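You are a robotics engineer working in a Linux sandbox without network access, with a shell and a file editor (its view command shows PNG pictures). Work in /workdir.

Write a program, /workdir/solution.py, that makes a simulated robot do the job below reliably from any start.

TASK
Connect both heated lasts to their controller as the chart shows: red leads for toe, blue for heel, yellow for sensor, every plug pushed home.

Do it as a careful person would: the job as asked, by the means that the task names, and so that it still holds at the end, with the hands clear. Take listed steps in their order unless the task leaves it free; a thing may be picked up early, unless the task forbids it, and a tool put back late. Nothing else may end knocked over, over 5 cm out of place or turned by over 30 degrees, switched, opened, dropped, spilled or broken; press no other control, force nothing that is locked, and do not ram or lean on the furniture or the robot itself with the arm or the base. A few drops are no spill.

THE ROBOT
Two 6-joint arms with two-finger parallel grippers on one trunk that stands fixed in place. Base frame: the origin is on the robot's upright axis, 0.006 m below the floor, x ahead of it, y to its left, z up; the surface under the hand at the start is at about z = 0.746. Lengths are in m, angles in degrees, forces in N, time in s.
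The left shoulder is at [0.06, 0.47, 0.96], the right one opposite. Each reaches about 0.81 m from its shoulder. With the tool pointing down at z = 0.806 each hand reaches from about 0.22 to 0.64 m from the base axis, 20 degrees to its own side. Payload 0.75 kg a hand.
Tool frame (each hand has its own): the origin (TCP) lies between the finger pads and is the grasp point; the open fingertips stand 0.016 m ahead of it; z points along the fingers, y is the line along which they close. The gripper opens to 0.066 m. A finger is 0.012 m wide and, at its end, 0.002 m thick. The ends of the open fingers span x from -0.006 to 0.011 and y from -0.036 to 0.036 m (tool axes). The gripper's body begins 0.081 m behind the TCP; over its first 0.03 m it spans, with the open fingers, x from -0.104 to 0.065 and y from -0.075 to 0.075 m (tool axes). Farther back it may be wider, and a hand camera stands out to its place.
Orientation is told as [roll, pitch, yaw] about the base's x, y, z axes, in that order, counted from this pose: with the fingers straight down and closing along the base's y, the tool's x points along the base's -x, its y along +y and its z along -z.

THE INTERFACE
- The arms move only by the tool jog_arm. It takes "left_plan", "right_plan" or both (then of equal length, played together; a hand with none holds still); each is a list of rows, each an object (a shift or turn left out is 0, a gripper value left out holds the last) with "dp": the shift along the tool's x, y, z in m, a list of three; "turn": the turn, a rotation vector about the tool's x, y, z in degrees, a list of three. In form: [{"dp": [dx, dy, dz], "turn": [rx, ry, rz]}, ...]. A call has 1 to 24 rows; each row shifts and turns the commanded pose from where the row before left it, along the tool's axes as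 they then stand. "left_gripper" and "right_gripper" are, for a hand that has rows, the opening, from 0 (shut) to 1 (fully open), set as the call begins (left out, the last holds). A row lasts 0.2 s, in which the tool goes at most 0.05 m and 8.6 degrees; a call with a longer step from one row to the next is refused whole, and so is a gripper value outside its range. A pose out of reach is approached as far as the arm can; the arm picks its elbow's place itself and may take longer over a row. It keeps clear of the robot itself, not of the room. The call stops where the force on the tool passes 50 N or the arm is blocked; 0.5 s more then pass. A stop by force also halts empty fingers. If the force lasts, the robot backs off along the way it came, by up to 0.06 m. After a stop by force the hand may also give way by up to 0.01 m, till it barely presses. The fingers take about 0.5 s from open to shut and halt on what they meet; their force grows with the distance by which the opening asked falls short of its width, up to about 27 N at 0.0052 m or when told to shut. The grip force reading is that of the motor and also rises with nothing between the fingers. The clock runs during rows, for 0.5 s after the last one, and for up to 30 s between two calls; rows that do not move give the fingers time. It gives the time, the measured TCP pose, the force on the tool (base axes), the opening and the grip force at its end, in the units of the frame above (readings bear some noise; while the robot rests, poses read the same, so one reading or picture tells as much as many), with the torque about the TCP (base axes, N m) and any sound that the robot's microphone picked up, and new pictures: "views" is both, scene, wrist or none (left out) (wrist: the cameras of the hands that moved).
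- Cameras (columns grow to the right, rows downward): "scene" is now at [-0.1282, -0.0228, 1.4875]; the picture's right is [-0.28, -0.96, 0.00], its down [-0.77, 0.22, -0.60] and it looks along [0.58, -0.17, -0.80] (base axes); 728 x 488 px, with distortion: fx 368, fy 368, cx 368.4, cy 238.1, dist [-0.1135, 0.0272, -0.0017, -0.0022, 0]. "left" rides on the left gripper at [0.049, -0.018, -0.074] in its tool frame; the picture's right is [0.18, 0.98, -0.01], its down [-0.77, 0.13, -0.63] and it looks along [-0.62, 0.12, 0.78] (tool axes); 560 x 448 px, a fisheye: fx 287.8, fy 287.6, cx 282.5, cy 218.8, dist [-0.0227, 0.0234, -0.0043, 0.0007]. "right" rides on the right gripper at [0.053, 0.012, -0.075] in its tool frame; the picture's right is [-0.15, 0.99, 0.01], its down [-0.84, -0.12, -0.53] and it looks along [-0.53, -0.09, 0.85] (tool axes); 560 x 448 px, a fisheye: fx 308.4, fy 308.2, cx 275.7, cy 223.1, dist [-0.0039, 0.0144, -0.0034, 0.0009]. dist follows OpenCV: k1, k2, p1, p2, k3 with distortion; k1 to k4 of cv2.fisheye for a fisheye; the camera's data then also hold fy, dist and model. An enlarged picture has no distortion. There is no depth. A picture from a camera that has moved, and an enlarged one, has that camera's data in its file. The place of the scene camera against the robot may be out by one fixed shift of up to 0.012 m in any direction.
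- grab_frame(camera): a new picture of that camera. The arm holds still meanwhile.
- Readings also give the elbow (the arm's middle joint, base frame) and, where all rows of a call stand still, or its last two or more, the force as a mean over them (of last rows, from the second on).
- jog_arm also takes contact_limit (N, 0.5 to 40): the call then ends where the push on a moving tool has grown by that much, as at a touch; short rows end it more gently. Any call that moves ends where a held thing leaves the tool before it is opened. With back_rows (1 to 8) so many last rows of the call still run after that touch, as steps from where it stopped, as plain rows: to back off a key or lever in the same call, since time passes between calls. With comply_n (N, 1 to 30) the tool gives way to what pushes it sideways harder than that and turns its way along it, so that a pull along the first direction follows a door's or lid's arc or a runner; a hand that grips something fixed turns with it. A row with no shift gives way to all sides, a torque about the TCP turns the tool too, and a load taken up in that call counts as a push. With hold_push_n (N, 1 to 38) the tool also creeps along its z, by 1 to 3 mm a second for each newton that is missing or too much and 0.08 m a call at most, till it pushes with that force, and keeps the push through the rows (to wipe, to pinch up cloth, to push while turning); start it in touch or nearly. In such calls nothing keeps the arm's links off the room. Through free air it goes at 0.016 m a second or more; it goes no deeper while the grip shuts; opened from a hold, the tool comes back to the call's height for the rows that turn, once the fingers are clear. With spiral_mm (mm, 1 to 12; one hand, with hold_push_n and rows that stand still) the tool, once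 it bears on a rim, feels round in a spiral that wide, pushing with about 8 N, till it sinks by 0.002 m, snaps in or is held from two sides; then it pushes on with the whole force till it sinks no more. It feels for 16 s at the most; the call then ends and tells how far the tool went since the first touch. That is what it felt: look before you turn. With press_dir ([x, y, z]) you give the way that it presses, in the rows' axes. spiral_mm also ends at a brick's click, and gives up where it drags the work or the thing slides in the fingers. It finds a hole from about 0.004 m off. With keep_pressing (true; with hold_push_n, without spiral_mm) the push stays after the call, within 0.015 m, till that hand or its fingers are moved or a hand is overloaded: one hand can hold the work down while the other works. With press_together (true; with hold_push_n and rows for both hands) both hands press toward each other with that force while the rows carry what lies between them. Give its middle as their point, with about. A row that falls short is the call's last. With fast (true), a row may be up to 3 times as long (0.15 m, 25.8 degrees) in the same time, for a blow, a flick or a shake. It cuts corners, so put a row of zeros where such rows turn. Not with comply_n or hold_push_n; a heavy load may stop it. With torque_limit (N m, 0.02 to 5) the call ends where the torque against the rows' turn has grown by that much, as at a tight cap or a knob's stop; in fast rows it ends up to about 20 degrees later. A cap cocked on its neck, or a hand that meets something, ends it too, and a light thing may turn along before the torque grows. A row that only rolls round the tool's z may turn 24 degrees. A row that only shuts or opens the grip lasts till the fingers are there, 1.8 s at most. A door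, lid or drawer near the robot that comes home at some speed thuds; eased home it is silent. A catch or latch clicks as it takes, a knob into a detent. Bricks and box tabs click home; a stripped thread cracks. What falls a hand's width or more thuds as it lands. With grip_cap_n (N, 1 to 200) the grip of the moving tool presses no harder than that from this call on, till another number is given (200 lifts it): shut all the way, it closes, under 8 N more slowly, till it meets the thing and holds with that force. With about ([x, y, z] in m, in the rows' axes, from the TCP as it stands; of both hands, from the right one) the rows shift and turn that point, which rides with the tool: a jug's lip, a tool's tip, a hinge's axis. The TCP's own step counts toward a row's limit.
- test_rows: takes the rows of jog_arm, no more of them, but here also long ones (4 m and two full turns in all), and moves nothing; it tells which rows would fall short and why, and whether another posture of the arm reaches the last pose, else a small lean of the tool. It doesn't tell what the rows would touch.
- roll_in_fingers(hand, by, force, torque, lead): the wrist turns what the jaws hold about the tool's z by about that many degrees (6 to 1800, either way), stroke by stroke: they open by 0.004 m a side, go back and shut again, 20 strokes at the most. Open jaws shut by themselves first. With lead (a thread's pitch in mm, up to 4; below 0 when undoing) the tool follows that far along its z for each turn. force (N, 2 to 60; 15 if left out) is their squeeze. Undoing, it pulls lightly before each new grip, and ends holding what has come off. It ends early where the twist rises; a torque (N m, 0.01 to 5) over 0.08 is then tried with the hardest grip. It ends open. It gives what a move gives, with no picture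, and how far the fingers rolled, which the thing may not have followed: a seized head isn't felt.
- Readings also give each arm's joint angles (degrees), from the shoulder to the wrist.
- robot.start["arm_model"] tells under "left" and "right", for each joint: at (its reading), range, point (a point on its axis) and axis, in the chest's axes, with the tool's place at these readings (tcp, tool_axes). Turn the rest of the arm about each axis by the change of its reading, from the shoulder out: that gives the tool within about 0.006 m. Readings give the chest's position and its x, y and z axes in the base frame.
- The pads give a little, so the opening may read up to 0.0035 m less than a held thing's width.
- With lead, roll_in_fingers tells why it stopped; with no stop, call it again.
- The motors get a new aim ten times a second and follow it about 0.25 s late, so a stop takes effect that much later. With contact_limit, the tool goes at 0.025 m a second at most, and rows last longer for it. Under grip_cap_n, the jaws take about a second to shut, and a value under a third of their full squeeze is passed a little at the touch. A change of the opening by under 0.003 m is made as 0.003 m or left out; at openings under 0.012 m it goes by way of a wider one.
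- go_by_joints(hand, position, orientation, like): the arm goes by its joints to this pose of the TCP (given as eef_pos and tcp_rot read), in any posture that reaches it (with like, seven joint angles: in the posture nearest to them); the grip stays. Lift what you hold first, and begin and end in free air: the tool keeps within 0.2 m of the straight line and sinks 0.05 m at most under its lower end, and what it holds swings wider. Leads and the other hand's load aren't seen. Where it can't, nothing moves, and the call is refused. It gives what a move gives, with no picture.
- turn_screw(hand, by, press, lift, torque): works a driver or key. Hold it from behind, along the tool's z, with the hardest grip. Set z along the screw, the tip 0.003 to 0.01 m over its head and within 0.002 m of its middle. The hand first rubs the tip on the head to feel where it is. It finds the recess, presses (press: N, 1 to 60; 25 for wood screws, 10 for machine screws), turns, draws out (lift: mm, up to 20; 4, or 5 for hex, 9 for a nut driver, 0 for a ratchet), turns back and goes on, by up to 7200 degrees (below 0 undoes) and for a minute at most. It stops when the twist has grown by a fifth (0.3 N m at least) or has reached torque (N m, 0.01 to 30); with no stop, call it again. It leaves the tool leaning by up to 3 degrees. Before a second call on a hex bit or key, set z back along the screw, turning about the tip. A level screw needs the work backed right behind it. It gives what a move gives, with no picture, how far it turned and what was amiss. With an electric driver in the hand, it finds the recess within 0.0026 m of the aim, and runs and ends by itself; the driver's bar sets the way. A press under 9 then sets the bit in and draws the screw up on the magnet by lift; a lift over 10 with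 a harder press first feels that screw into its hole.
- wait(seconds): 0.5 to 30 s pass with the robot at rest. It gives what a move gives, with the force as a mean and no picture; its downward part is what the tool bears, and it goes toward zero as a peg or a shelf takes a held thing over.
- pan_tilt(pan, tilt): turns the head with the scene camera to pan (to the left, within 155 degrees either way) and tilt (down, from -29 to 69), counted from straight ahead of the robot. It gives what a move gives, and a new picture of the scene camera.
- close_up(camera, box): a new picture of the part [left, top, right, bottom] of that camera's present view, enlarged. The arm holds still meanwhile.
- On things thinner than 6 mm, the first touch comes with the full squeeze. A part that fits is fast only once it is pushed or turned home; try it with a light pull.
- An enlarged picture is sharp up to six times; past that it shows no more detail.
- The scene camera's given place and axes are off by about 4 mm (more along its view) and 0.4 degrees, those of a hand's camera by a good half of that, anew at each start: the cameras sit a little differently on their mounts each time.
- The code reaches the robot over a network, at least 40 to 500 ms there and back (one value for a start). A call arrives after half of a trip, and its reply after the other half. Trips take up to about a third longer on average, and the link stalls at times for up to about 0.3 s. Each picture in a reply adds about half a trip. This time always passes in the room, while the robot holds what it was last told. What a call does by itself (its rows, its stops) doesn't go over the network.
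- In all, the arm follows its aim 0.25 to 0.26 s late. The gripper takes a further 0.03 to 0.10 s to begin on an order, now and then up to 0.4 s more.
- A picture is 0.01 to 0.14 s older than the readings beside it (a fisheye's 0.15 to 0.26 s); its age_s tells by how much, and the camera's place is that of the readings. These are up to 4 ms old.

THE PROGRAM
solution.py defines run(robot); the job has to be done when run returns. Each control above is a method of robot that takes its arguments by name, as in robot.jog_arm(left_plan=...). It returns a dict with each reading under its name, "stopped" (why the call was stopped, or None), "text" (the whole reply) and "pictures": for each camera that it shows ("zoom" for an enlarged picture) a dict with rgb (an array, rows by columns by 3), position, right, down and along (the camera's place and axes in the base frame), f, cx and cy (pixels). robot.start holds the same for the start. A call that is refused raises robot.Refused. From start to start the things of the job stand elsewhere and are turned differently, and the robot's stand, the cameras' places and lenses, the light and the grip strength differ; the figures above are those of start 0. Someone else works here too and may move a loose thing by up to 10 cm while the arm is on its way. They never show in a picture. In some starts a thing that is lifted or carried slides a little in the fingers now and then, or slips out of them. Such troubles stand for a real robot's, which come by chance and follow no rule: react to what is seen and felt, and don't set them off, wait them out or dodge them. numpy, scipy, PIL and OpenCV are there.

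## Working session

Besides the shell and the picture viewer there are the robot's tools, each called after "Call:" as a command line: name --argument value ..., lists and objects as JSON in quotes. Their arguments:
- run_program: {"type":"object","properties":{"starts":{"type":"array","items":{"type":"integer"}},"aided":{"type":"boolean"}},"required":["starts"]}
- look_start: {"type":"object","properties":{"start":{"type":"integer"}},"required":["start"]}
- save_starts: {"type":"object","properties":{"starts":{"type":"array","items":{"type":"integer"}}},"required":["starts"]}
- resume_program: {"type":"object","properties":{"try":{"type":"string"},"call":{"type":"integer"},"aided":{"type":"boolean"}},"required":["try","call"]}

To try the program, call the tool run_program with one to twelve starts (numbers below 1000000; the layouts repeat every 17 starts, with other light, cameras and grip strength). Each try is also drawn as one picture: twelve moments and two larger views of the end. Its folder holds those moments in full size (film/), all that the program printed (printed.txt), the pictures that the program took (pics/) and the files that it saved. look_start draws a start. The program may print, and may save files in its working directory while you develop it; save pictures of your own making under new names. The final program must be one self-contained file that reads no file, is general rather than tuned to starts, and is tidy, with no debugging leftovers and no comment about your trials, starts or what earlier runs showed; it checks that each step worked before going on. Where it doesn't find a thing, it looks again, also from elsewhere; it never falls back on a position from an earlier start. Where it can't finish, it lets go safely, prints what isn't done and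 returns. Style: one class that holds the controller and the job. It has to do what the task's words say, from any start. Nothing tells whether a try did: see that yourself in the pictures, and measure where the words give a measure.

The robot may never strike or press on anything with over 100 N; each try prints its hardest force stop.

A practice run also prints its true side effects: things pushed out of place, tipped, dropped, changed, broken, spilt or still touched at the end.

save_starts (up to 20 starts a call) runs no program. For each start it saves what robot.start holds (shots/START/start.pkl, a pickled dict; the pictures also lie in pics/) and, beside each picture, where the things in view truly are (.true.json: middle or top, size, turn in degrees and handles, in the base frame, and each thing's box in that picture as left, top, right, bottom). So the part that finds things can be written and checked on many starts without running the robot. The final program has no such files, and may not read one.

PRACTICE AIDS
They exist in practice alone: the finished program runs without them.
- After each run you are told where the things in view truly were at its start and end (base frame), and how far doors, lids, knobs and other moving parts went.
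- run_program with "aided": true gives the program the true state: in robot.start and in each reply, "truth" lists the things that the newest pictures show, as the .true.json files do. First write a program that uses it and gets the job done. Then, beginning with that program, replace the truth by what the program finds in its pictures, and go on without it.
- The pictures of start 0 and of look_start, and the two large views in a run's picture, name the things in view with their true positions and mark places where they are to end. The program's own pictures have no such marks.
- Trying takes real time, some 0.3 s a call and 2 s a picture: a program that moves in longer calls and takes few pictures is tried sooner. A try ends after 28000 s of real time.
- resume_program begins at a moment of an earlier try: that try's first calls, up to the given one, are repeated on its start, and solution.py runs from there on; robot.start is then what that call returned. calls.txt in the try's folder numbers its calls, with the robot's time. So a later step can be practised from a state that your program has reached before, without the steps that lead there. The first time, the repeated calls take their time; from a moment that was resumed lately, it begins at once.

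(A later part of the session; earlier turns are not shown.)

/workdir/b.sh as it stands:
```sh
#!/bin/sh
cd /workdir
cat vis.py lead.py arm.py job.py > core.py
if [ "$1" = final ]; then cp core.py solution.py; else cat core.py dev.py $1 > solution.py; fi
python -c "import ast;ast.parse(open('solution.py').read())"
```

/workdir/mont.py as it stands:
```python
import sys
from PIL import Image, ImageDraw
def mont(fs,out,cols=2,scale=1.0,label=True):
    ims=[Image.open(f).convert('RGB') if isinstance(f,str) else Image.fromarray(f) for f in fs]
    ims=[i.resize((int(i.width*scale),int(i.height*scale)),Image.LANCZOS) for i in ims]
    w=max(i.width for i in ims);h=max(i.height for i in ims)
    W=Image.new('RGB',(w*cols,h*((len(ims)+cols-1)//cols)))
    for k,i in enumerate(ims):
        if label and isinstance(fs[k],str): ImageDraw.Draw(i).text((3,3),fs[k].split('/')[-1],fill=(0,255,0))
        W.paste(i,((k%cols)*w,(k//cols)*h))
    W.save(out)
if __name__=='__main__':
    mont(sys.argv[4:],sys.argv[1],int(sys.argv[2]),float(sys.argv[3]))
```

Call:
run_program --starts '[400,401,402,403,404,405,406,407,408,409,410,411]'

```text
start 400: the program ran to its end; ended at 750 s after 395 calls; force stops 0; side effects: none; picture: runs/074_start400/film.png
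truly, at the start (base frame, m): red lead middle [0.361, 0.229, 0.753]; red plug middle [0.399, 0.391, 0.756], turned 164.0 degrees; red plug middle [0.343, 0.062, 0.756], turned -15.0 degrees; blue lead middle [0.517, 0.16, 0.751]; blue plug middle [0.514, 0.332, 0.754], turned -55.0 degrees; blue plug middle [0.517, -0.015, 0.754], turned -114.0 degrees; yellow lead middle [0.354, 0.179, 0.752]; yellow plug middle [0.346, 0.354, 0.755], turned -72.0 degrees; yellow plug middle [0.343, 0.003, 0.754], turned -133.0 degrees; red lead middle [0.36, -0.261, 0.752]; red plug middle [0.382, -0.091, 0.755], turned -78.0 degrees; red plug middle [0.328, -0.431, 0.754], turned -42.0 degrees; blue lead middle [0.383, -0.212, 0.757]; blue plug middle [0.47, -0.103, 0.755], turned -159.0 degrees; blue plug middle [0.44, -0.339, 0.755], turned -43.0 degrees; yellow lead middle [0.365, -0.3, 0.753]
truly, at the end (base frame, m): red lead middle [0.451, 0.166, 0.778]; red plug middle [0.537, 0.255, 0.79], turned 133.0 degrees; red plug middle [0.525, 0.058, 0.789], turned 137.0 degrees; blue lead middle [0.449, 0.119, 0.774]; blue plug middle [0.534, 0.211, 0.789], turned -19.0 degrees; blue plug middle [0.522, 0.014, 0.789], turned 136.0 degrees; yellow lead middle [0.444, 0.073, 0.776]; yellow plug middle [0.532, 0.166, 0.789], turned 2.0 degrees; yellow plug middle [0.52, -0.031, 0.789], turned 92.0 degrees; red lead middle [0.431, -0.166, 0.773]; red plug middle [0.516, -0.076, 0.789], turned -7.0 degrees; red plug middle [0.501, -0.272, 0.789], turned -174.0 degrees; blue lead middle [0.427, -0.216, 0.772]; blue plug middle [0.513, -0.12, 0.789], turned 34.0 degrees; blue plug middle [0.498, -0.317, 0.789], turned 169.0 degrees; yellow lead middle [0.423, -0.258, 0.774]
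All twelve plugs are home.

start 401: the program ran to its end; ended at 757 s after 397 calls; force stops 0; side effects: none; picture: runs/074_start401/film.png
truly, at the start (base frame, m): red lead middle [0.31, 0.189, 0.748]; red plug middle [0.249, 0.352, 0.752], turned -46.0 degrees; red plug middle [0.389, 0.033, 0.752], turned -84.0 degrees; blue lead middle [0.326, 0.299, 0.748]; blue plug middle [0.327, 0.471, 0.752], turned -87.0 degrees; blue plug middle [0.366, 0.131, 0.752], turned -97.0 degrees; yellow lead middle [0.427, 0.303, 0.749]; yellow plug middle [0.381, 0.467, 0.752], turned 77.0 degrees; yellow plug middle [0.483, 0.136, 0.752], turned -109.0 degrees; red lead middle [0.496, -0.216, 0.75]; red plug middle [0.522, -0.045, 0.752], turned 43.0 degrees; red plug middle [0.515, -0.388, 0.752], turned -77.0 degrees; blue lead middle [0.495, -0.207, 0.749]; blue plug middle [0.478, -0.039, 0.752], turned -76.0 degrees; blue plug middle [0.557, -0.352, 0.752], turned -25.0 degrees; yellow lead middle [0.317, -0.242, 0.748]
truly, at the end (base frame, m): red lead middle [0.413, 0.232, 0.775]; red plug middle [0.484, 0.336, 0.789], turned 92.0 degrees; red plug middle [0.507, 0.147, 0.789], turned -179.0 degrees; blue lead middle [0.419, 0.186, 0.773]; blue plug middle [0.489, 0.289, 0.789], turned 23.0 degrees; blue plug middle [0.513, 0.1, 0.789], turned -160.0 degrees; yellow lead middle [0.427, 0.144, 0.773]; yellow plug middle [0.498, 0.242, 0.789], turned 76.0 degrees; yellow plug middle [0.521, 0.053, 0.789], turned -99.0 degrees; red lead middle [0.46, -0.113, 0.774]; red plug middle [0.524, 0.005, 0.789], turned -82.0 degrees; red plug middle [0.546, -0.185, 0.789], turned -140.0 degrees; blue lead middle [0.462, -0.147, 0.771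]; blue plug middle [0.53, -0.042, 0.789], turned 30.0 degrees; blue plug middle [0.553, -0.232, 0.789], turned 103.0 degrees; yellow lead middle [0.465, -0.197, 0.776]
All twelve plugs are home.

start 402: the program ran to its end; ended at 831 s after 379 calls; force stops 0; side effects: none; picture: runs/074_start402/film.png
truly, at the start (base frame, m): red lead middle [0.288, 0.171, 0.741]; red plug middle [0.272, 0.341, 0.745], turned -42.0 degrees; red plug middle [0.238, 0.009, 0.745], turned -131.0 degrees; blue lead middle [0.404, 0.223, 0.742]; blue plug middle [0.408, 0.392, 0.745], turned -90.0 degrees; blue plug middle [0.453, 0.063, 0.745], turned -109.0 degrees; yellow lead middle [0.361, 0.22, 0.741]; yellow plug middle [0.37, 0.397, 0.745], turned -68.0 degrees; yellow plug middle [0.341, 0.043, 0.745], turned -138.0 degrees; red lead middle [0.293, -0.263, 0.741]; red plug middle [0.27, -0.092, 0.745], turned -61.0 degrees; red plug middle [0.273, -0.434, 0.745], turned -173.0 degrees; blue lead middle [0.435, -0.297, 0.742]; blue plug middle [0.459, -0.137, 0.746], turned -133.0 degrees; blue plug middle [0.448, -0.47, 0.745], turned -159.0 degrees; yellow lead middle [0.386, -0.179, 0.741]
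truly, at the end (base frame, m): red lead middle [0.385, 0.203, 0.769]; red plug middle [0.461, 0.305, 0.782], turned 57.0 degrees; red plug middle [0.475, 0.114, 0.782], turned 113.0 degrees; blue lead middle [0.392, 0.154, 0.765]; blue plug middle [0.465, 0.258, 0.782], turned 22.0 degrees; blue plug middle [0.48, 0.067, 0.782], turned -170.0 degrees; yellow lead middle [0.394, 0.108, 0.767]; yellow plug middle [0.471, 0.211, 0.782], turned 49.0 degrees; yellow plug middle [0.486, 0.02, 0.782], turned 164.0 degrees; red lead middle [0.414, -0.133, 0.768]; red plug middle [0.488, -0.028, 0.782], turned 68.0 degrees; red plug middle [0.503, -0.219, 0.782], turned 177.0 degrees; blue lead middle [0.421, -0.178, 0.764]; blue plug middle [0.492, -0.074, 0.782], turned 42.0 degrees; blue plug middle [0.506, -0.266, 0.782], turned 155.0 degrees; yellow lead middle [0.421, -0.224, 0.767]
All twelve plugs are home.

start 403: the program ran to its end; ended at 871 s after 437 calls; force stops 1, the hardest at 50 N; side effects: none; picture: runs/074_start403/film.png
truly, at the start (base frame, m): red lead middle [0.298, 0.151, 0.73]; red plug middle [0.385, 0.283, 0.738], turned -115.0 degrees; red plug middle [0.32, 0.0, 0.738], turned -72.0 degrees; blue lead middle [0.486, 0.137, 0.736]; blue plug middle [0.602, 0.262, 0.738], turned -175.0 degrees; blue plug middle [0.419, -0.013, 0.738], turned 38.0 degrees; yellow lead middle [0.513, 0.184, 0.734]; yellow plug middle [0.56, 0.348, 0.738], turned -133.0 degrees; yellow plug middle [0.5, 0.016, 0.738], turned -77.0 degrees; red lead middle [0.367, -0.291, 0.734]; red plug middle [0.422, -0.128, 0.738], turned -97.0 degrees; red plug middle [0.297, -0.447, 0.738], turned -130.0 degrees; blue lead middle [0.335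, -0.213, 0.734]; blue plug middle [0.406, -0.055, 0.738], turned -114.0 degrees; blue plug middle [0.281, -0.378, 0.738], turned -117.0 degrees; yellow lead middle [0.447, -0.336, 0.734]
truly, at the end (base frame, m): red lead middle [0.502, 0.138, 0.763]; red plug middle [0.602, 0.206, 0.774], turned -123.0 degrees; red plug middle [0.554, 0.018, 0.774], turned 170.0 degrees; blue lead middle [0.488, 0.086, 0.756]; blue plug middle [0.591, 0.161, 0.773], turned -22.0 degrees; blue plug middle [0.543, -0.027, 0.774], turned 84.0 degrees; yellow lead middle [0.476, 0.04, 0.759]; yellow plug middle [0.581, 0.116, 0.774], turned -52.0 degrees; yellow plug middle [0.533, -0.072, 0.774], turned 78.0 degrees; red lead middle [0.416, -0.192, 0.761]; red plug middle [0.52, -0.116, 0.774], turned 134.0 degrees; red plug middle [0.471, -0.304, 0.774], turned 117.0 degrees; blue lead middle [0.404, -0.234, 0.764]; blue plug middle [0.508, -0.161, 0.774], turned -19.0 degrees; blue plug middle [0.459, -0.349, 0.775], turned 6.0 degrees; yellow lead middle [0.393, -0.281, 0.759]
All twelve plugs are home.

start 404: the program ran to its end; ended at 825 s after 383 calls; force stops 0; side effects: none; picture: runs/074_start404/film.png
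truly, at the start (base frame, m): red lead middle [0.369, 0.242, 0.752]; red plug middle [0.338, 0.382, 0.756], turned -65.0 degrees; red plug middle [0.282, 0.103, 0.756], turned -121.0 degrees; blue lead middle [0.498, 0.341, 0.752]; blue plug middle [0.519, 0.504, 0.756], turned -117.0 degrees; blue plug middle [0.523, 0.175, 0.756], turned -133.0 degrees; yellow lead middle [0.42, 0.253, 0.752]; yellow plug middle [0.444, 0.428, 0.756], turned -170.0 degrees; yellow plug middle [0.42, 0.079, 0.756], turned -94.0 degrees; red lead middle [0.386, -0.129, 0.752]; red plug middle [0.455, 0.028, 0.756], turned -110.0 degrees; red plug middle [0.333, -0.295, 0.756], turned -109.0 degrees; blue lead middle [0.397, -0.278, 0.752]; blue plug middle [0.439, -0.112, 0.756], turned -68.0 degrees; blue plug middle [0.407, -0.448, 0.756], turned -116.0 degrees; yellow lead middle [0.312, -0.176, 0.752]
truly, at the end (base frame, m): red lead middle [0.458, 0.235, 0.779]; red plug middle [0.547, 0.331, 0.793], turned -94.0 degrees; red plug middle [0.528, 0.14, 0.793], turned -93.0 degrees; blue lead middle [0.453, 0.196, 0.775]; blue plug middle [0.542, 0.284, 0.793], turned 31.0 degrees; blue plug middle [0.525, 0.093, 0.793], turned 118.0 degrees; yellow lead middle [0.448, 0.144, 0.777]; yellow plug middle [0.54, 0.236, 0.793], turned 41.0 degrees; yellow plug middle [0.523, 0.045, 0.793], turned 124.0 degrees; red lead middle [0.425, -0.087, 0.779]; red plug middle [0.515, -0.001, 0.793], turned 82.0 degrees; red plug middle [0.498, -0.192, 0.793], turned -179.0 degrees; blue lead middle [0.42, -0.137, 0.777]; blue plug middle [0.512, -0.048, 0.793], turned -131.0 degrees; blue plug middle [0.493, -0.239, 0.793], turned -176.0 degrees; yellow lead middle [0.416, -0.185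, 0.781]
All twelve plugs are home.

start 405: the program ran to its end; ended at 770 s after 421 calls; force stops 0; side effects: none; picture: runs/074_start405/film.png
truly, at the start (base frame, m): red lead middle [0.354, 0.196, 0.737]; red plug middle [0.405, 0.362, 0.741], turned -96.0 degrees; red plug middle [0.312, 0.027, 0.741], turned -123.0 degrees; blue lead middle [0.479, 0.159, 0.739]; blue plug middle [0.522, 0.318, 0.742], turned -124.0 degrees; blue plug middle [0.513, -0.007, 0.741], turned -79.0 degrees; yellow lead middle [0.468, 0.297, 0.737]; yellow plug middle [0.428, 0.467, 0.741], turned -36.0 degrees; yellow plug middle [0.513, 0.131, 0.741], turned -131.0 degrees; red lead middle [0.353, -0.191, 0.741]; red plug middle [0.302, -0.03, 0.741], turned -73.0 degrees; red plug middle [0.324, -0.353, 0.741], turned -123.0 degrees; blue lead middle [0.487, -0.251, 0.737]; blue plug middle [0.452, -0.083, 0.741], turned -48.0 degrees; blue plug middle [0.483, -0.425, 0.741], turned -110.0 degrees; yellow lead middle [0.361, -0.243, 0.737]
truly, at the end (base frame, m): red lead middle [0.457, 0.212, 0.766]; red plug middle [0.538, 0.311, 0.776], turned 50.0 degrees; red plug middle [0.54, 0.116, 0.776], turned -166.0 degrees; blue lead middle [0.458, 0.167, 0.761]; blue plug middle [0.537, 0.265, 0.776], turned 26.0 degrees; blue plug middle [0.54, 0.07, 0.776], turned -173.0 degrees; yellow lead middle [0.459, 0.122, 0.764]; yellow plug middle [0.541, 0.22, 0.776], turned 35.0 degrees; yellow plug middle [0.544, 0.025, 0.776], turned 168.0 degrees; red lead middle [0.462, -0.119, 0.767]; red plug middle [0.542, -0.021, 0.777], turned -175.0 degrees; red plug middle [0.545, -0.217, 0.776], turned -161.0 degrees; blue lead middle [0.464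, -0.165, 0.761]; blue plug middle [0.543, -0.067, 0.776], turned 6.0 degrees; blue plug middle [0.545, -0.262, 0.776], turned 119.0 degrees; yellow lead middle [0.464, -0.208, 0.763]
All twelve plugs are home.

start 406: the program ran to its end; ended at 911 s after 443 calls; force stops 0; side effects: none; picture: runs/074_start406/film.png
truly, at the start (base frame, m): red lead middle [0.221, 0.034, 0.752]; red plug middle [0.214, 0.189, 0.757], turned 35.0 degrees; red plug middle [0.32, -0.093, 0.757], turned -41.0 degrees; blue lead middle [0.451, 0.166, 0.753]; blue plug middle [0.359, 0.307, 0.757], turned -45.0 degrees; blue plug middle [0.468, -0.001, 0.757], turned -95.0 degrees; yellow lead middle [0.413, -0.008, 0.753]; yellow plug middle [0.409, 0.168, 0.757], turned -19.0 degrees; yellow plug middle [0.477, -0.162, 0.757], turned -80.0 degrees; red lead middle [0.414, -0.299, 0.753]; red plug middle [0.356, -0.134, 0.757], turned -82.0 degrees; red plug middle [0.474, -0.461, 0.757], turned -69.0 degrees; blue lead middle [0.526, -0.354, 0.753]; blue plug middle [0.448, -0.202, 0.757], turned -41.0 degrees; blue plug middle [0.565, -0.525, 0.757], turned -88.0 degrees; yellow lead middle [0.357, -0.377, 0.753]
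truly, at the end (base frame, m): red lead middle [0.393, 0.081, 0.782]; red plug middle [0.45, 0.193, 0.794], turned 97.0 degrees; red plug middle [0.498, 0.009, 0.794], turned -149.0 degrees; blue lead middle [0.407, 0.032, 0.78]; blue plug middle [0.462, 0.147, 0.794], turned 21.0 degrees; blue plug middle [0.511, -0.037, 0.794], turned -152.0 degrees; yellow lead middle [0.419, -0.009, 0.778]; yellow plug middle [0.477, 0.101, 0.794], turned 12.0 degrees; yellow plug middle [0.525, -0.083, 0.794], turned -119.0 degrees; red lead middle [0.479, -0.242, 0.777]; red plug middle [0.534, -0.131, 0.794], turned 25.0 degrees; red plug middle [0.583, -0.314, 0.794], turned -76.0 degrees; blue lead middle [0.493, -0.289, 0.775]; blue plug middle [0.547, -0.176, 0.794], turned 110.0 degrees; blue plug middle [0.595, -0.36, 0.794], turned 105.0 degrees; yellow lead middle [0.504, -0.335, 0.778]
All twelve plugs are home.

start 407: the program ran to its end; ended at 895 s after 431 calls; force stops 0; side effects: none; picture: runs/074_start407/film.png
truly, at the start (base frame, m): red lead middle [0.428, 0.165, 0.739]; red plug middle [0.475, 0.321, 0.743], turned -101.0 degrees; red plug middle [0.47, 0.004, 0.743], turned -90.0 degrees; blue lead middle [0.505, 0.054, 0.739]; blue plug middle [0.514, 0.228, 0.743], turned -51.0 degrees; blue plug middle [0.488, -0.12, 0.743], turned -121.0 degrees; yellow lead middle [0.29, 0.116, 0.739]; yellow plug middle [0.355, 0.262, 0.743], turned -91.0 degrees; yellow plug middle [0.349, -0.018, 0.743], turned -75.0 degrees; red lead middle [0.36, -0.216, 0.74]; red plug middle [0.362, -0.056, 0.743], turned 173.0 degrees; red plug middle [0.424, -0.352, 0.743], turned 24.0 degrees; blue lead middle [0.48, -0.24, 0.739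]; blue plug middle [0.426, -0.081, 0.743], turned -36.0 degrees; blue plug middle [0.454, -0.404, 0.743], turned -142.0 degrees; yellow lead middle [0.352, -0.347, 0.741]
truly, at the end (base frame, m): red lead middle [0.461, 0.102, 0.765]; red plug middle [0.548, 0.195, 0.778], turned -57.0 degrees; red plug middle [0.534, -0.001, 0.778], turned 86.0 degrees; blue lead middle [0.458, 0.061, 0.762]; blue plug middle [0.545, 0.15, 0.778], turned -64.0 degrees; blue plug middle [0.53, -0.045, 0.777], turned 92.0 degrees; yellow lead middle [0.453, 0.009, 0.767]; yellow plug middle [0.544, 0.104, 0.778], turned -57.0 degrees; yellow plug middle [0.53, -0.091, 0.778], turned -171.0 degrees; red lead middle [0.439, -0.233, 0.768]; red plug middle [0.524, -0.137, 0.778], turned 4.0 degrees; red plug middle [0.509, -0.332, 0.778], turned 86.0 degrees; blue lead middle [0.434, -0.274, 0.76]; blue plug middle [0.521, -0.182, 0.778], turned -10.0 degrees; blue plug middle [0.506, -0.377, 0.778], turned 98.0 degrees; yellow lead middle [0.435, -0.313, 0.76]
All twelve plugs are home.

start 408: the program ran to its end; ended at 884 s after 458 calls; force stops 0; side effects: none; picture: runs/074_start408/film.png
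truly, at the start (base frame, m): red lead middle [0.375, 0.095, 0.749]; red plug middle [0.36, 0.267, 0.753], turned -65.0 degrees; red plug middle [0.324, -0.065, 0.753], turned -113.0 degrees; blue lead middle [0.534, 0.135, 0.749]; blue plug middle [0.522, 0.311, 0.753], turned -74.0 degrees; blue plug middle [0.55, -0.04, 0.753], turned -105.0 degrees; yellow lead middle [0.498, 0.044, 0.749]; yellow plug middle [0.487, 0.211, 0.753], turned -77.0 degrees; yellow plug middle [0.429, -0.115, 0.753], turned -149.0 degrees; red lead middle [0.433, -0.395, 0.749]; red plug middle [0.452, -0.231, 0.754], turned -113.0 degrees; red plug middle [0.486, -0.554, 0.753], turned -69.0 degrees; blue lead middle [0.455, -0.305, 0.749]; blue plug middle [0.35, -0.166, 0.753], turned -46.0 degrees; blue plug middle [0.559, -0.445, 0.753], turned -116.0 degrees; yellow lead middle [0.344, -0.418, 0.749]
truly, at the end (base frame, m): red lead middle [0.453, 0.083, 0.777]; red plug middle [0.529, 0.184, 0.791], turned 36.0 degrees; red plug middle [0.544, -0.005, 0.791], turned 99.0 degrees; blue lead middle [0.457, 0.035, 0.774]; blue plug middle [0.532, 0.136, 0.79], turned 4.0 degrees; blue plug middle [0.548, -0.053, 0.79], turned 123.0 degrees; yellow lead middle [0.464, -0.011, 0.771]; yellow plug middle [0.539, 0.089, 0.791], turned 82.0 degrees; yellow plug middle [0.555, -0.101, 0.791], turned -118.0 degrees; red lead middle [0.487, -0.248, 0.768]; red plug middle [0.557, -0.149, 0.791], turned 41.0 degrees; red plug middle [0.572, -0.338, 0.791], turned -86.0 degrees; blue lead middle [0.489, -0.296, 0.768]; blue plug middle [0.561, -0.197, 0.791], turned 41.0 degrees; blue plug middle [0.576, -0.386, 0.791], turned -87.0 degrees; yellow lead middle [0.49, -0.343, 0.776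]
All twelve plugs are home.

start 409: the program ran to its end; ended at 783 s after 423 calls; force stops 0; side effects: none; picture: runs/074_start409/film.png
truly, at the start (base frame, m): red lead middle [0.289, 0.091, 0.749]; red plug middle [0.343, 0.238, 0.751], turned -95.0 degrees; red plug middle [0.334, -0.067, 0.751], turned -98.0 degrees; blue lead middle [0.296, 0.101, 0.748]; blue plug middle [0.219, 0.257, 0.751], turned -58.0 degrees; blue plug middle [0.356, -0.062, 0.751], turned -111.0 degrees; yellow lead middle [0.459, 0.198, 0.748]; yellow plug middle [0.41, 0.367, 0.751], turned -96.0 degrees; yellow plug middle [0.483, 0.031, 0.751], turned -105.0 degrees; red lead middle [0.448, -0.226, 0.748]; red plug middle [0.456, -0.053, 0.751], turned -79.0 degrees; red plug middle [0.441, -0.399, 0.751], turned -116.0 degrees; blue lead middle [0.505, -0.313, 0.748]; blue plug middle [0.496, -0.142, 0.751], turned -63.0 degrees; blue plug middle [0.562, -0.474, 0.751], turned -101.0 degrees; yellow lead middle [0.369, -0.343, 0.748]
truly, at the end (base frame, m): red lead middle [0.41, 0.149, 0.77]; red plug middle [0.469, 0.262, 0.786], turned 11.0 degrees; red plug middle [0.507, 0.069, 0.786], turned 163.0 degrees; blue lead middle [0.423, 0.103, 0.773]; blue plug middle [0.478, 0.219, 0.786], turned -67.0 degrees; blue plug middle [0.517, 0.026, 0.786], turned -81.0 degrees; yellow lead middle [0.429, 0.068, 0.767]; yellow plug middle [0.488, 0.176, 0.786], turned 94.0 degrees; yellow plug middle [0.528, -0.018, 0.786], turned 101.0 degrees; red lead middle [0.475, -0.174, 0.773]; red plug middle [0.534, -0.062, 0.786], turned 83.0 degrees; red plug middle [0.572, -0.256, 0.786], turned -107.0 degrees; blue lead middle [0.484, -0.219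, 0.771]; blue plug middle [0.543, -0.106, 0.786], turned -79.0 degrees; blue plug middle [0.58, -0.3, 0.786], turned -80.0 degrees; yellow lead middle [0.491, -0.262, 0.775]
All twelve plugs are home.

start 410: the program ran to its end; ended at 808 s after 416 calls; force stops 0; side effects: none; picture: runs/074_start410/film.png
truly, at the start (base frame, m): red lead middle [0.383, 0.126, 0.753]; red plug middle [0.4, 0.291, 0.756], turned -60.0 degrees; red plug middle [0.297, -0.022, 0.756], turned -128.0 degrees; blue lead middle [0.354, 0.103, 0.752]; blue plug middle [0.366, 0.276, 0.756], turned -56.0 degrees; blue plug middle [0.335, -0.067, 0.756], turned -111.0 degrees; yellow lead middle [0.488, 0.019, 0.752]; yellow plug middle [0.477, 0.196, 0.756], turned -41.0 degrees; yellow plug middle [0.507, -0.157, 0.756], turned -164.0 degrees; red lead middle [0.383, -0.236, 0.752]; red plug middle [0.393, -0.064, 0.756], turned -68.0 degrees; red plug middle [0.324, -0.397, 0.756], turned -179.0 degrees; blue lead middle [0.384, -0.366, 0.752]; blue plug middle [0.441, -0.2, 0.756], turned -93.0 degrees; blue plug middle [0.329, -0.532, 0.756], turned -125.0 degrees; yellow lead middle [0.264, -0.324, 0.752]
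truly, at the end (base frame, m): red lead middle [0.487, 0.081, 0.776]; red plug middle [0.586, 0.159, 0.792], turned -44.0 degrees; red plug middle [0.547, -0.029, 0.792], turned -6.0 degrees; blue lead middle [0.477, 0.037, 0.777]; blue plug middle [0.577, 0.113, 0.792], turned -30.0 degrees; blue plug middle [0.536, -0.075, 0.792], turned 81.0 degrees; yellow lead middle [0.469, -0.01, 0.774]; yellow plug middle [0.57, 0.067, 0.792], turned -71.0 degrees; yellow plug middle [0.53, -0.121, 0.792], turned -139.0 degrees; red lead middle [0.417, -0.245, 0.777]; red plug middle [0.517, -0.167, 0.791], turned -22.0 degrees; red plug middle [0.478, -0.355, 0.792], turned 105.0 degrees; blue lead middle [0.409, -0.29, 0.776]; blue plug middle [0.508, -0.213, 0.792], turned -23.0 degrees; blue plug middle [0.468, -0.401, 0.792], turned 137.0 degrees; yellow lead middle [0.399, -0.333, 0.78]
All twelve plugs are home.

start 411: the program ran to its end; ended at 945 s after 429 calls; force stops 0; side effects: none; picture: runs/074_start411/film.png
truly, at the start (base frame, m): red lead middle [0.358, 0.1, 0.749]; red plug middle [0.404, 0.255, 0.752], turned 180.0 degrees; red plug middle [0.332, -0.065, 0.752], turned 6.0 degrees; blue lead middle [0.212, 0.142, 0.748]; blue plug middle [0.207, 0.312, 0.752], turned -94.0 degrees; blue plug middle [0.257, -0.023, 0.752], turned -120.0 degrees; yellow lead middle [0.38, 0.173, 0.749]; yellow plug middle [0.298, 0.326, 0.752], turned -151.0 degrees; yellow plug middle [0.393, 0.006, 0.752], turned -32.0 degrees; red lead middle [0.478, -0.359, 0.748]; red plug middle [0.478, -0.189, 0.752], turned -104.0 degrees; red plug middle [0.532, -0.518, 0.752], turned -69.0 degrees; blue lead middle [0.403, -0.256, 0.748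]; blue plug middle [0.434, -0.098, 0.752], turned -86.0 degrees; blue plug middle [0.469, -0.407, 0.752], turned -82.0 degrees; yellow lead middle [0.383, -0.348, 0.748]
truly, at the end (base frame, m): red lead middle [0.36, 0.145, 0.77]; red plug middle [0.421, 0.254, 0.786], turned 24.0 degrees; red plug middle [0.45, 0.06, 0.787], turned 158.0 degrees; blue lead middle [0.362, 0.102, 0.774]; blue plug middle [0.427, 0.209, 0.787], turned -84.0 degrees; blue plug middle [0.456, 0.015, 0.787], turned -86.0 degrees; yellow lead middle [0.373, 0.066, 0.769]; yellow plug middle [0.436, 0.165, 0.787], turned -63.0 degrees; yellow plug middle [0.465, -0.029, 0.787], turned -82.0 degrees; red lead middle [0.406, -0.177, 0.772]; red plug middle [0.468, -0.074, 0.787], turned 81.0 degrees; red plug middle [0.497, -0.269, 0.787], turned 178.0 degrees; blue lead middle [0.413, -0.233, 0.774]; blue plug middle [0.476, -0.119, 0.787], turned -81.0 degrees; blue plug middle [0.503, -0.313, 0.787], turned 167.0 degrees; yellow lead middle [0.42, -0.264, 0.769]
All twelve plugs are home.
```

```bash
cd /workdir; for d in runs/074_*; do echo "$d $(grep -c OTHER $d/log.txt)"; grep -E "SETBACK|OTHER True|!!|CRASH" $d/log.txt | grep -v "None \['heard: snap'\]" | cut -c1-140; done; python mont.py /tmp/m.png 4 0.33 runs/074_*/d*_other.jpg
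```

```text
runs/074_start400 2
runs/074_start401 0
runs/074_start402 0
runs/074_start403 1
 296    !! jog_arm stopped in row 3 (left hand): the force on the tool passed its limit at 50 N (the readings are from after the stop); the 
runs/074_start404 0
runs/074_start405 0
runs/074_start406 1
runs/074_start407 0
runs/074_start408 0
 225   SETBACK the plug sits badly in the fingers
runs/074_start409 1
runs/074_start410 0
runs/074_start411 0
```

View /tmp/m.png

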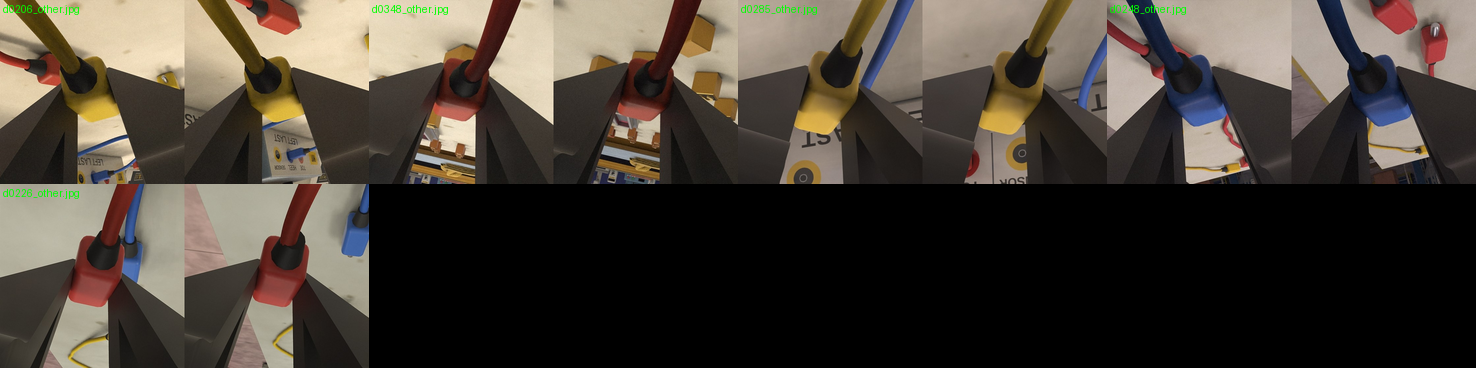

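```bash
cd /workdir && ./b.sh final && awk 'length>120' solution.py; cp solution.py v/final_v33.py; grep -c "open(\|pickle\|truth" solution.py; diff v/final_v32.py solution.py; grep -A3 "^ 29[56]" runs/074_start403/log.txt | cut -c1-160 | head -8
```

```text
0
525c525
< def find_plugs(view, colour, level, scale, allowed):
---
> def find_plugs(view, colour, level, scale, allowed, least):
551c551
<     while len(score) and score.max() > 0.45:
---
>     while len(score) and score.max() > least:
785a786,794
> def other_cable(pics, mount, colour):
>     """Whether all these pictures from a hand show a thick stretch of another colour at one spot by a fingertip."""
>     tips = apply(inverse(mount), [[FINGER_EDGE[0][0], side * BODY[1], FINGERTIP] for side in (-1, 1)])
>     size = pics[0]["f"] / tips[:, 2].mean()
>     tint = np.min([[layers(pic)[other] for other in COLOURS if other != colour] for pic in pics], 0).max(0)
>     depth = cv2.distanceTransform(np.uint8(tint > 0.3), cv2.DIST_L2, 5) / size
>     return np.any(depth * mask(pics[0], project(pics[0], tips)[:, None], int(0.005 * size)) > 0.65 * CABLE_RADIUS)
> 
> 
1104,1105c1113,1114
<     def loose_plugs(self, view, colour):
<         """The plugs of a colour that lie before or beside the equipment."""
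---
>     def loose_plugs(self, view, colour, known=(), least=0.45):
>         """The plugs of a colour that lie before or beside the equipment, but for those already known."""
1110c1119,1120
<         return find_plugs(view, colour, self.bench + BODY[2] * self.scale, self.scale, in_front)
---
>         plugs = find_plugs(view, colour, self.bench + BODY[2] * self.scale, self.scale, in_front, least)
>         return [plug for plug in plugs if all(np.linalg.norm((plug - other)[:3, 3]) > 0.018 for other in known)]
1138c1148,1151
<         """The leads as they lie now; if thorough, the hands also look where the head cannot."""
---
>         """The leads as they lie now; if thorough, the hands also look where the head cannot.
> 
>         Where a whole lead seems to be missing, half-hidden plugs count too.
>         """
1144a1158,1161
>         for colour, known in plugs.items():
>             if sum(lead.colour == colour for lead in leads) < 2:
>                 known += self.loose_plugs(view, colour, known, least=0.2)
>                 leads = self.join_ends(view, plugs)
1164,1165c1181
<                     known += [plug for plug in self.loose_plugs(view, colour)
<                               if all(np.linalg.norm((plug - other)[:3, 3]) > 0.018 for other in known)]
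---
>                     known += self.loose_plugs(view, colour, known)
1287c1303
<         """The cost of moving a free lead's end by so much that its stiff cable may push the other off the bench."""
---
>         """The cost of moving a free lead's end so that the other is pushed off the bench, or is left hanging."""
1290c1306
<         return 0 if partner(socket) in self.filled else 60 * np.maximum(after - before, 0).sum()
---
>         return 0 if partner(socket) in self.filled else 60 * np.maximum(after - np.minimum(before, 0.04), 0).sum()
1566c1582,1597
<         self.sight_held(step)
---
>         self.check_lifted(step)
> 
>     def check_lifted(self, step):
>         """Measures the lifted plug; a cable seen at a fingertip has to stay behind when the hand moves aside."""
>         hand, colour = step.hand, COLOURS[step.socket % 3]
>         tool, middle = self.tool(hand), self.arms[hand].held[:3, 3]
>         first = self.sight_held(step)[0]
>         if self.attempts[step.socket] > MOST_ATTEMPTS / 2 or not other_cable([first], self.mount(hand), colour):
>             return
>         aside = min((pose(0.025 * (side * tool[:3, 1] + [0, 0, 1])) @ tool for side in (-1, 1)),
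>                     key=lambda goal: self.posture_cost(hand, goal))
>         if np.isfinite(self.posture_cost(hand, aside)):
>             self.move(hand, aside, learn=False)
>             if other_cable([first, self.look_at(hand, middle)], self.mount(hand), colour):
>                 self.move(hand, tool, learn=False)
>                 raise RuntimeError("another cable is caught in the fingers")
 295    f 11 [-40.  16.   6.] [-0.3 -0.1  0.2] rot [-0.1 -0.4  0.1] off [ 7.7 -0.4 -0.7]
 296    !! jog_arm stopped in row 3 (left hand): the force on the tool passed its limit at 50 N (the readings are from after the stop); the commanded pose is no
 296    f 15 [-1.  1.  3.] [-0.1 -0.2  0.1] rot [-0.3 -0.   0.2] off [ 8.4 -0.7 -0.3]
 297   PUSH False [ 0.1 -1.1  0.4] 6:[ 5.  -0.4 -0.2] 11:[ 7.7 -0.4 -0.7] 15:[ 8.4 -0.7 -0.3] end [ 8.4 -0.7 -0.4]
 299    mv [-1.3  1.3 -6.4] [ 12. -12.  -5.]
 301    mv [-1.7  0.  -3.1] [-5. -4. -5.]
```

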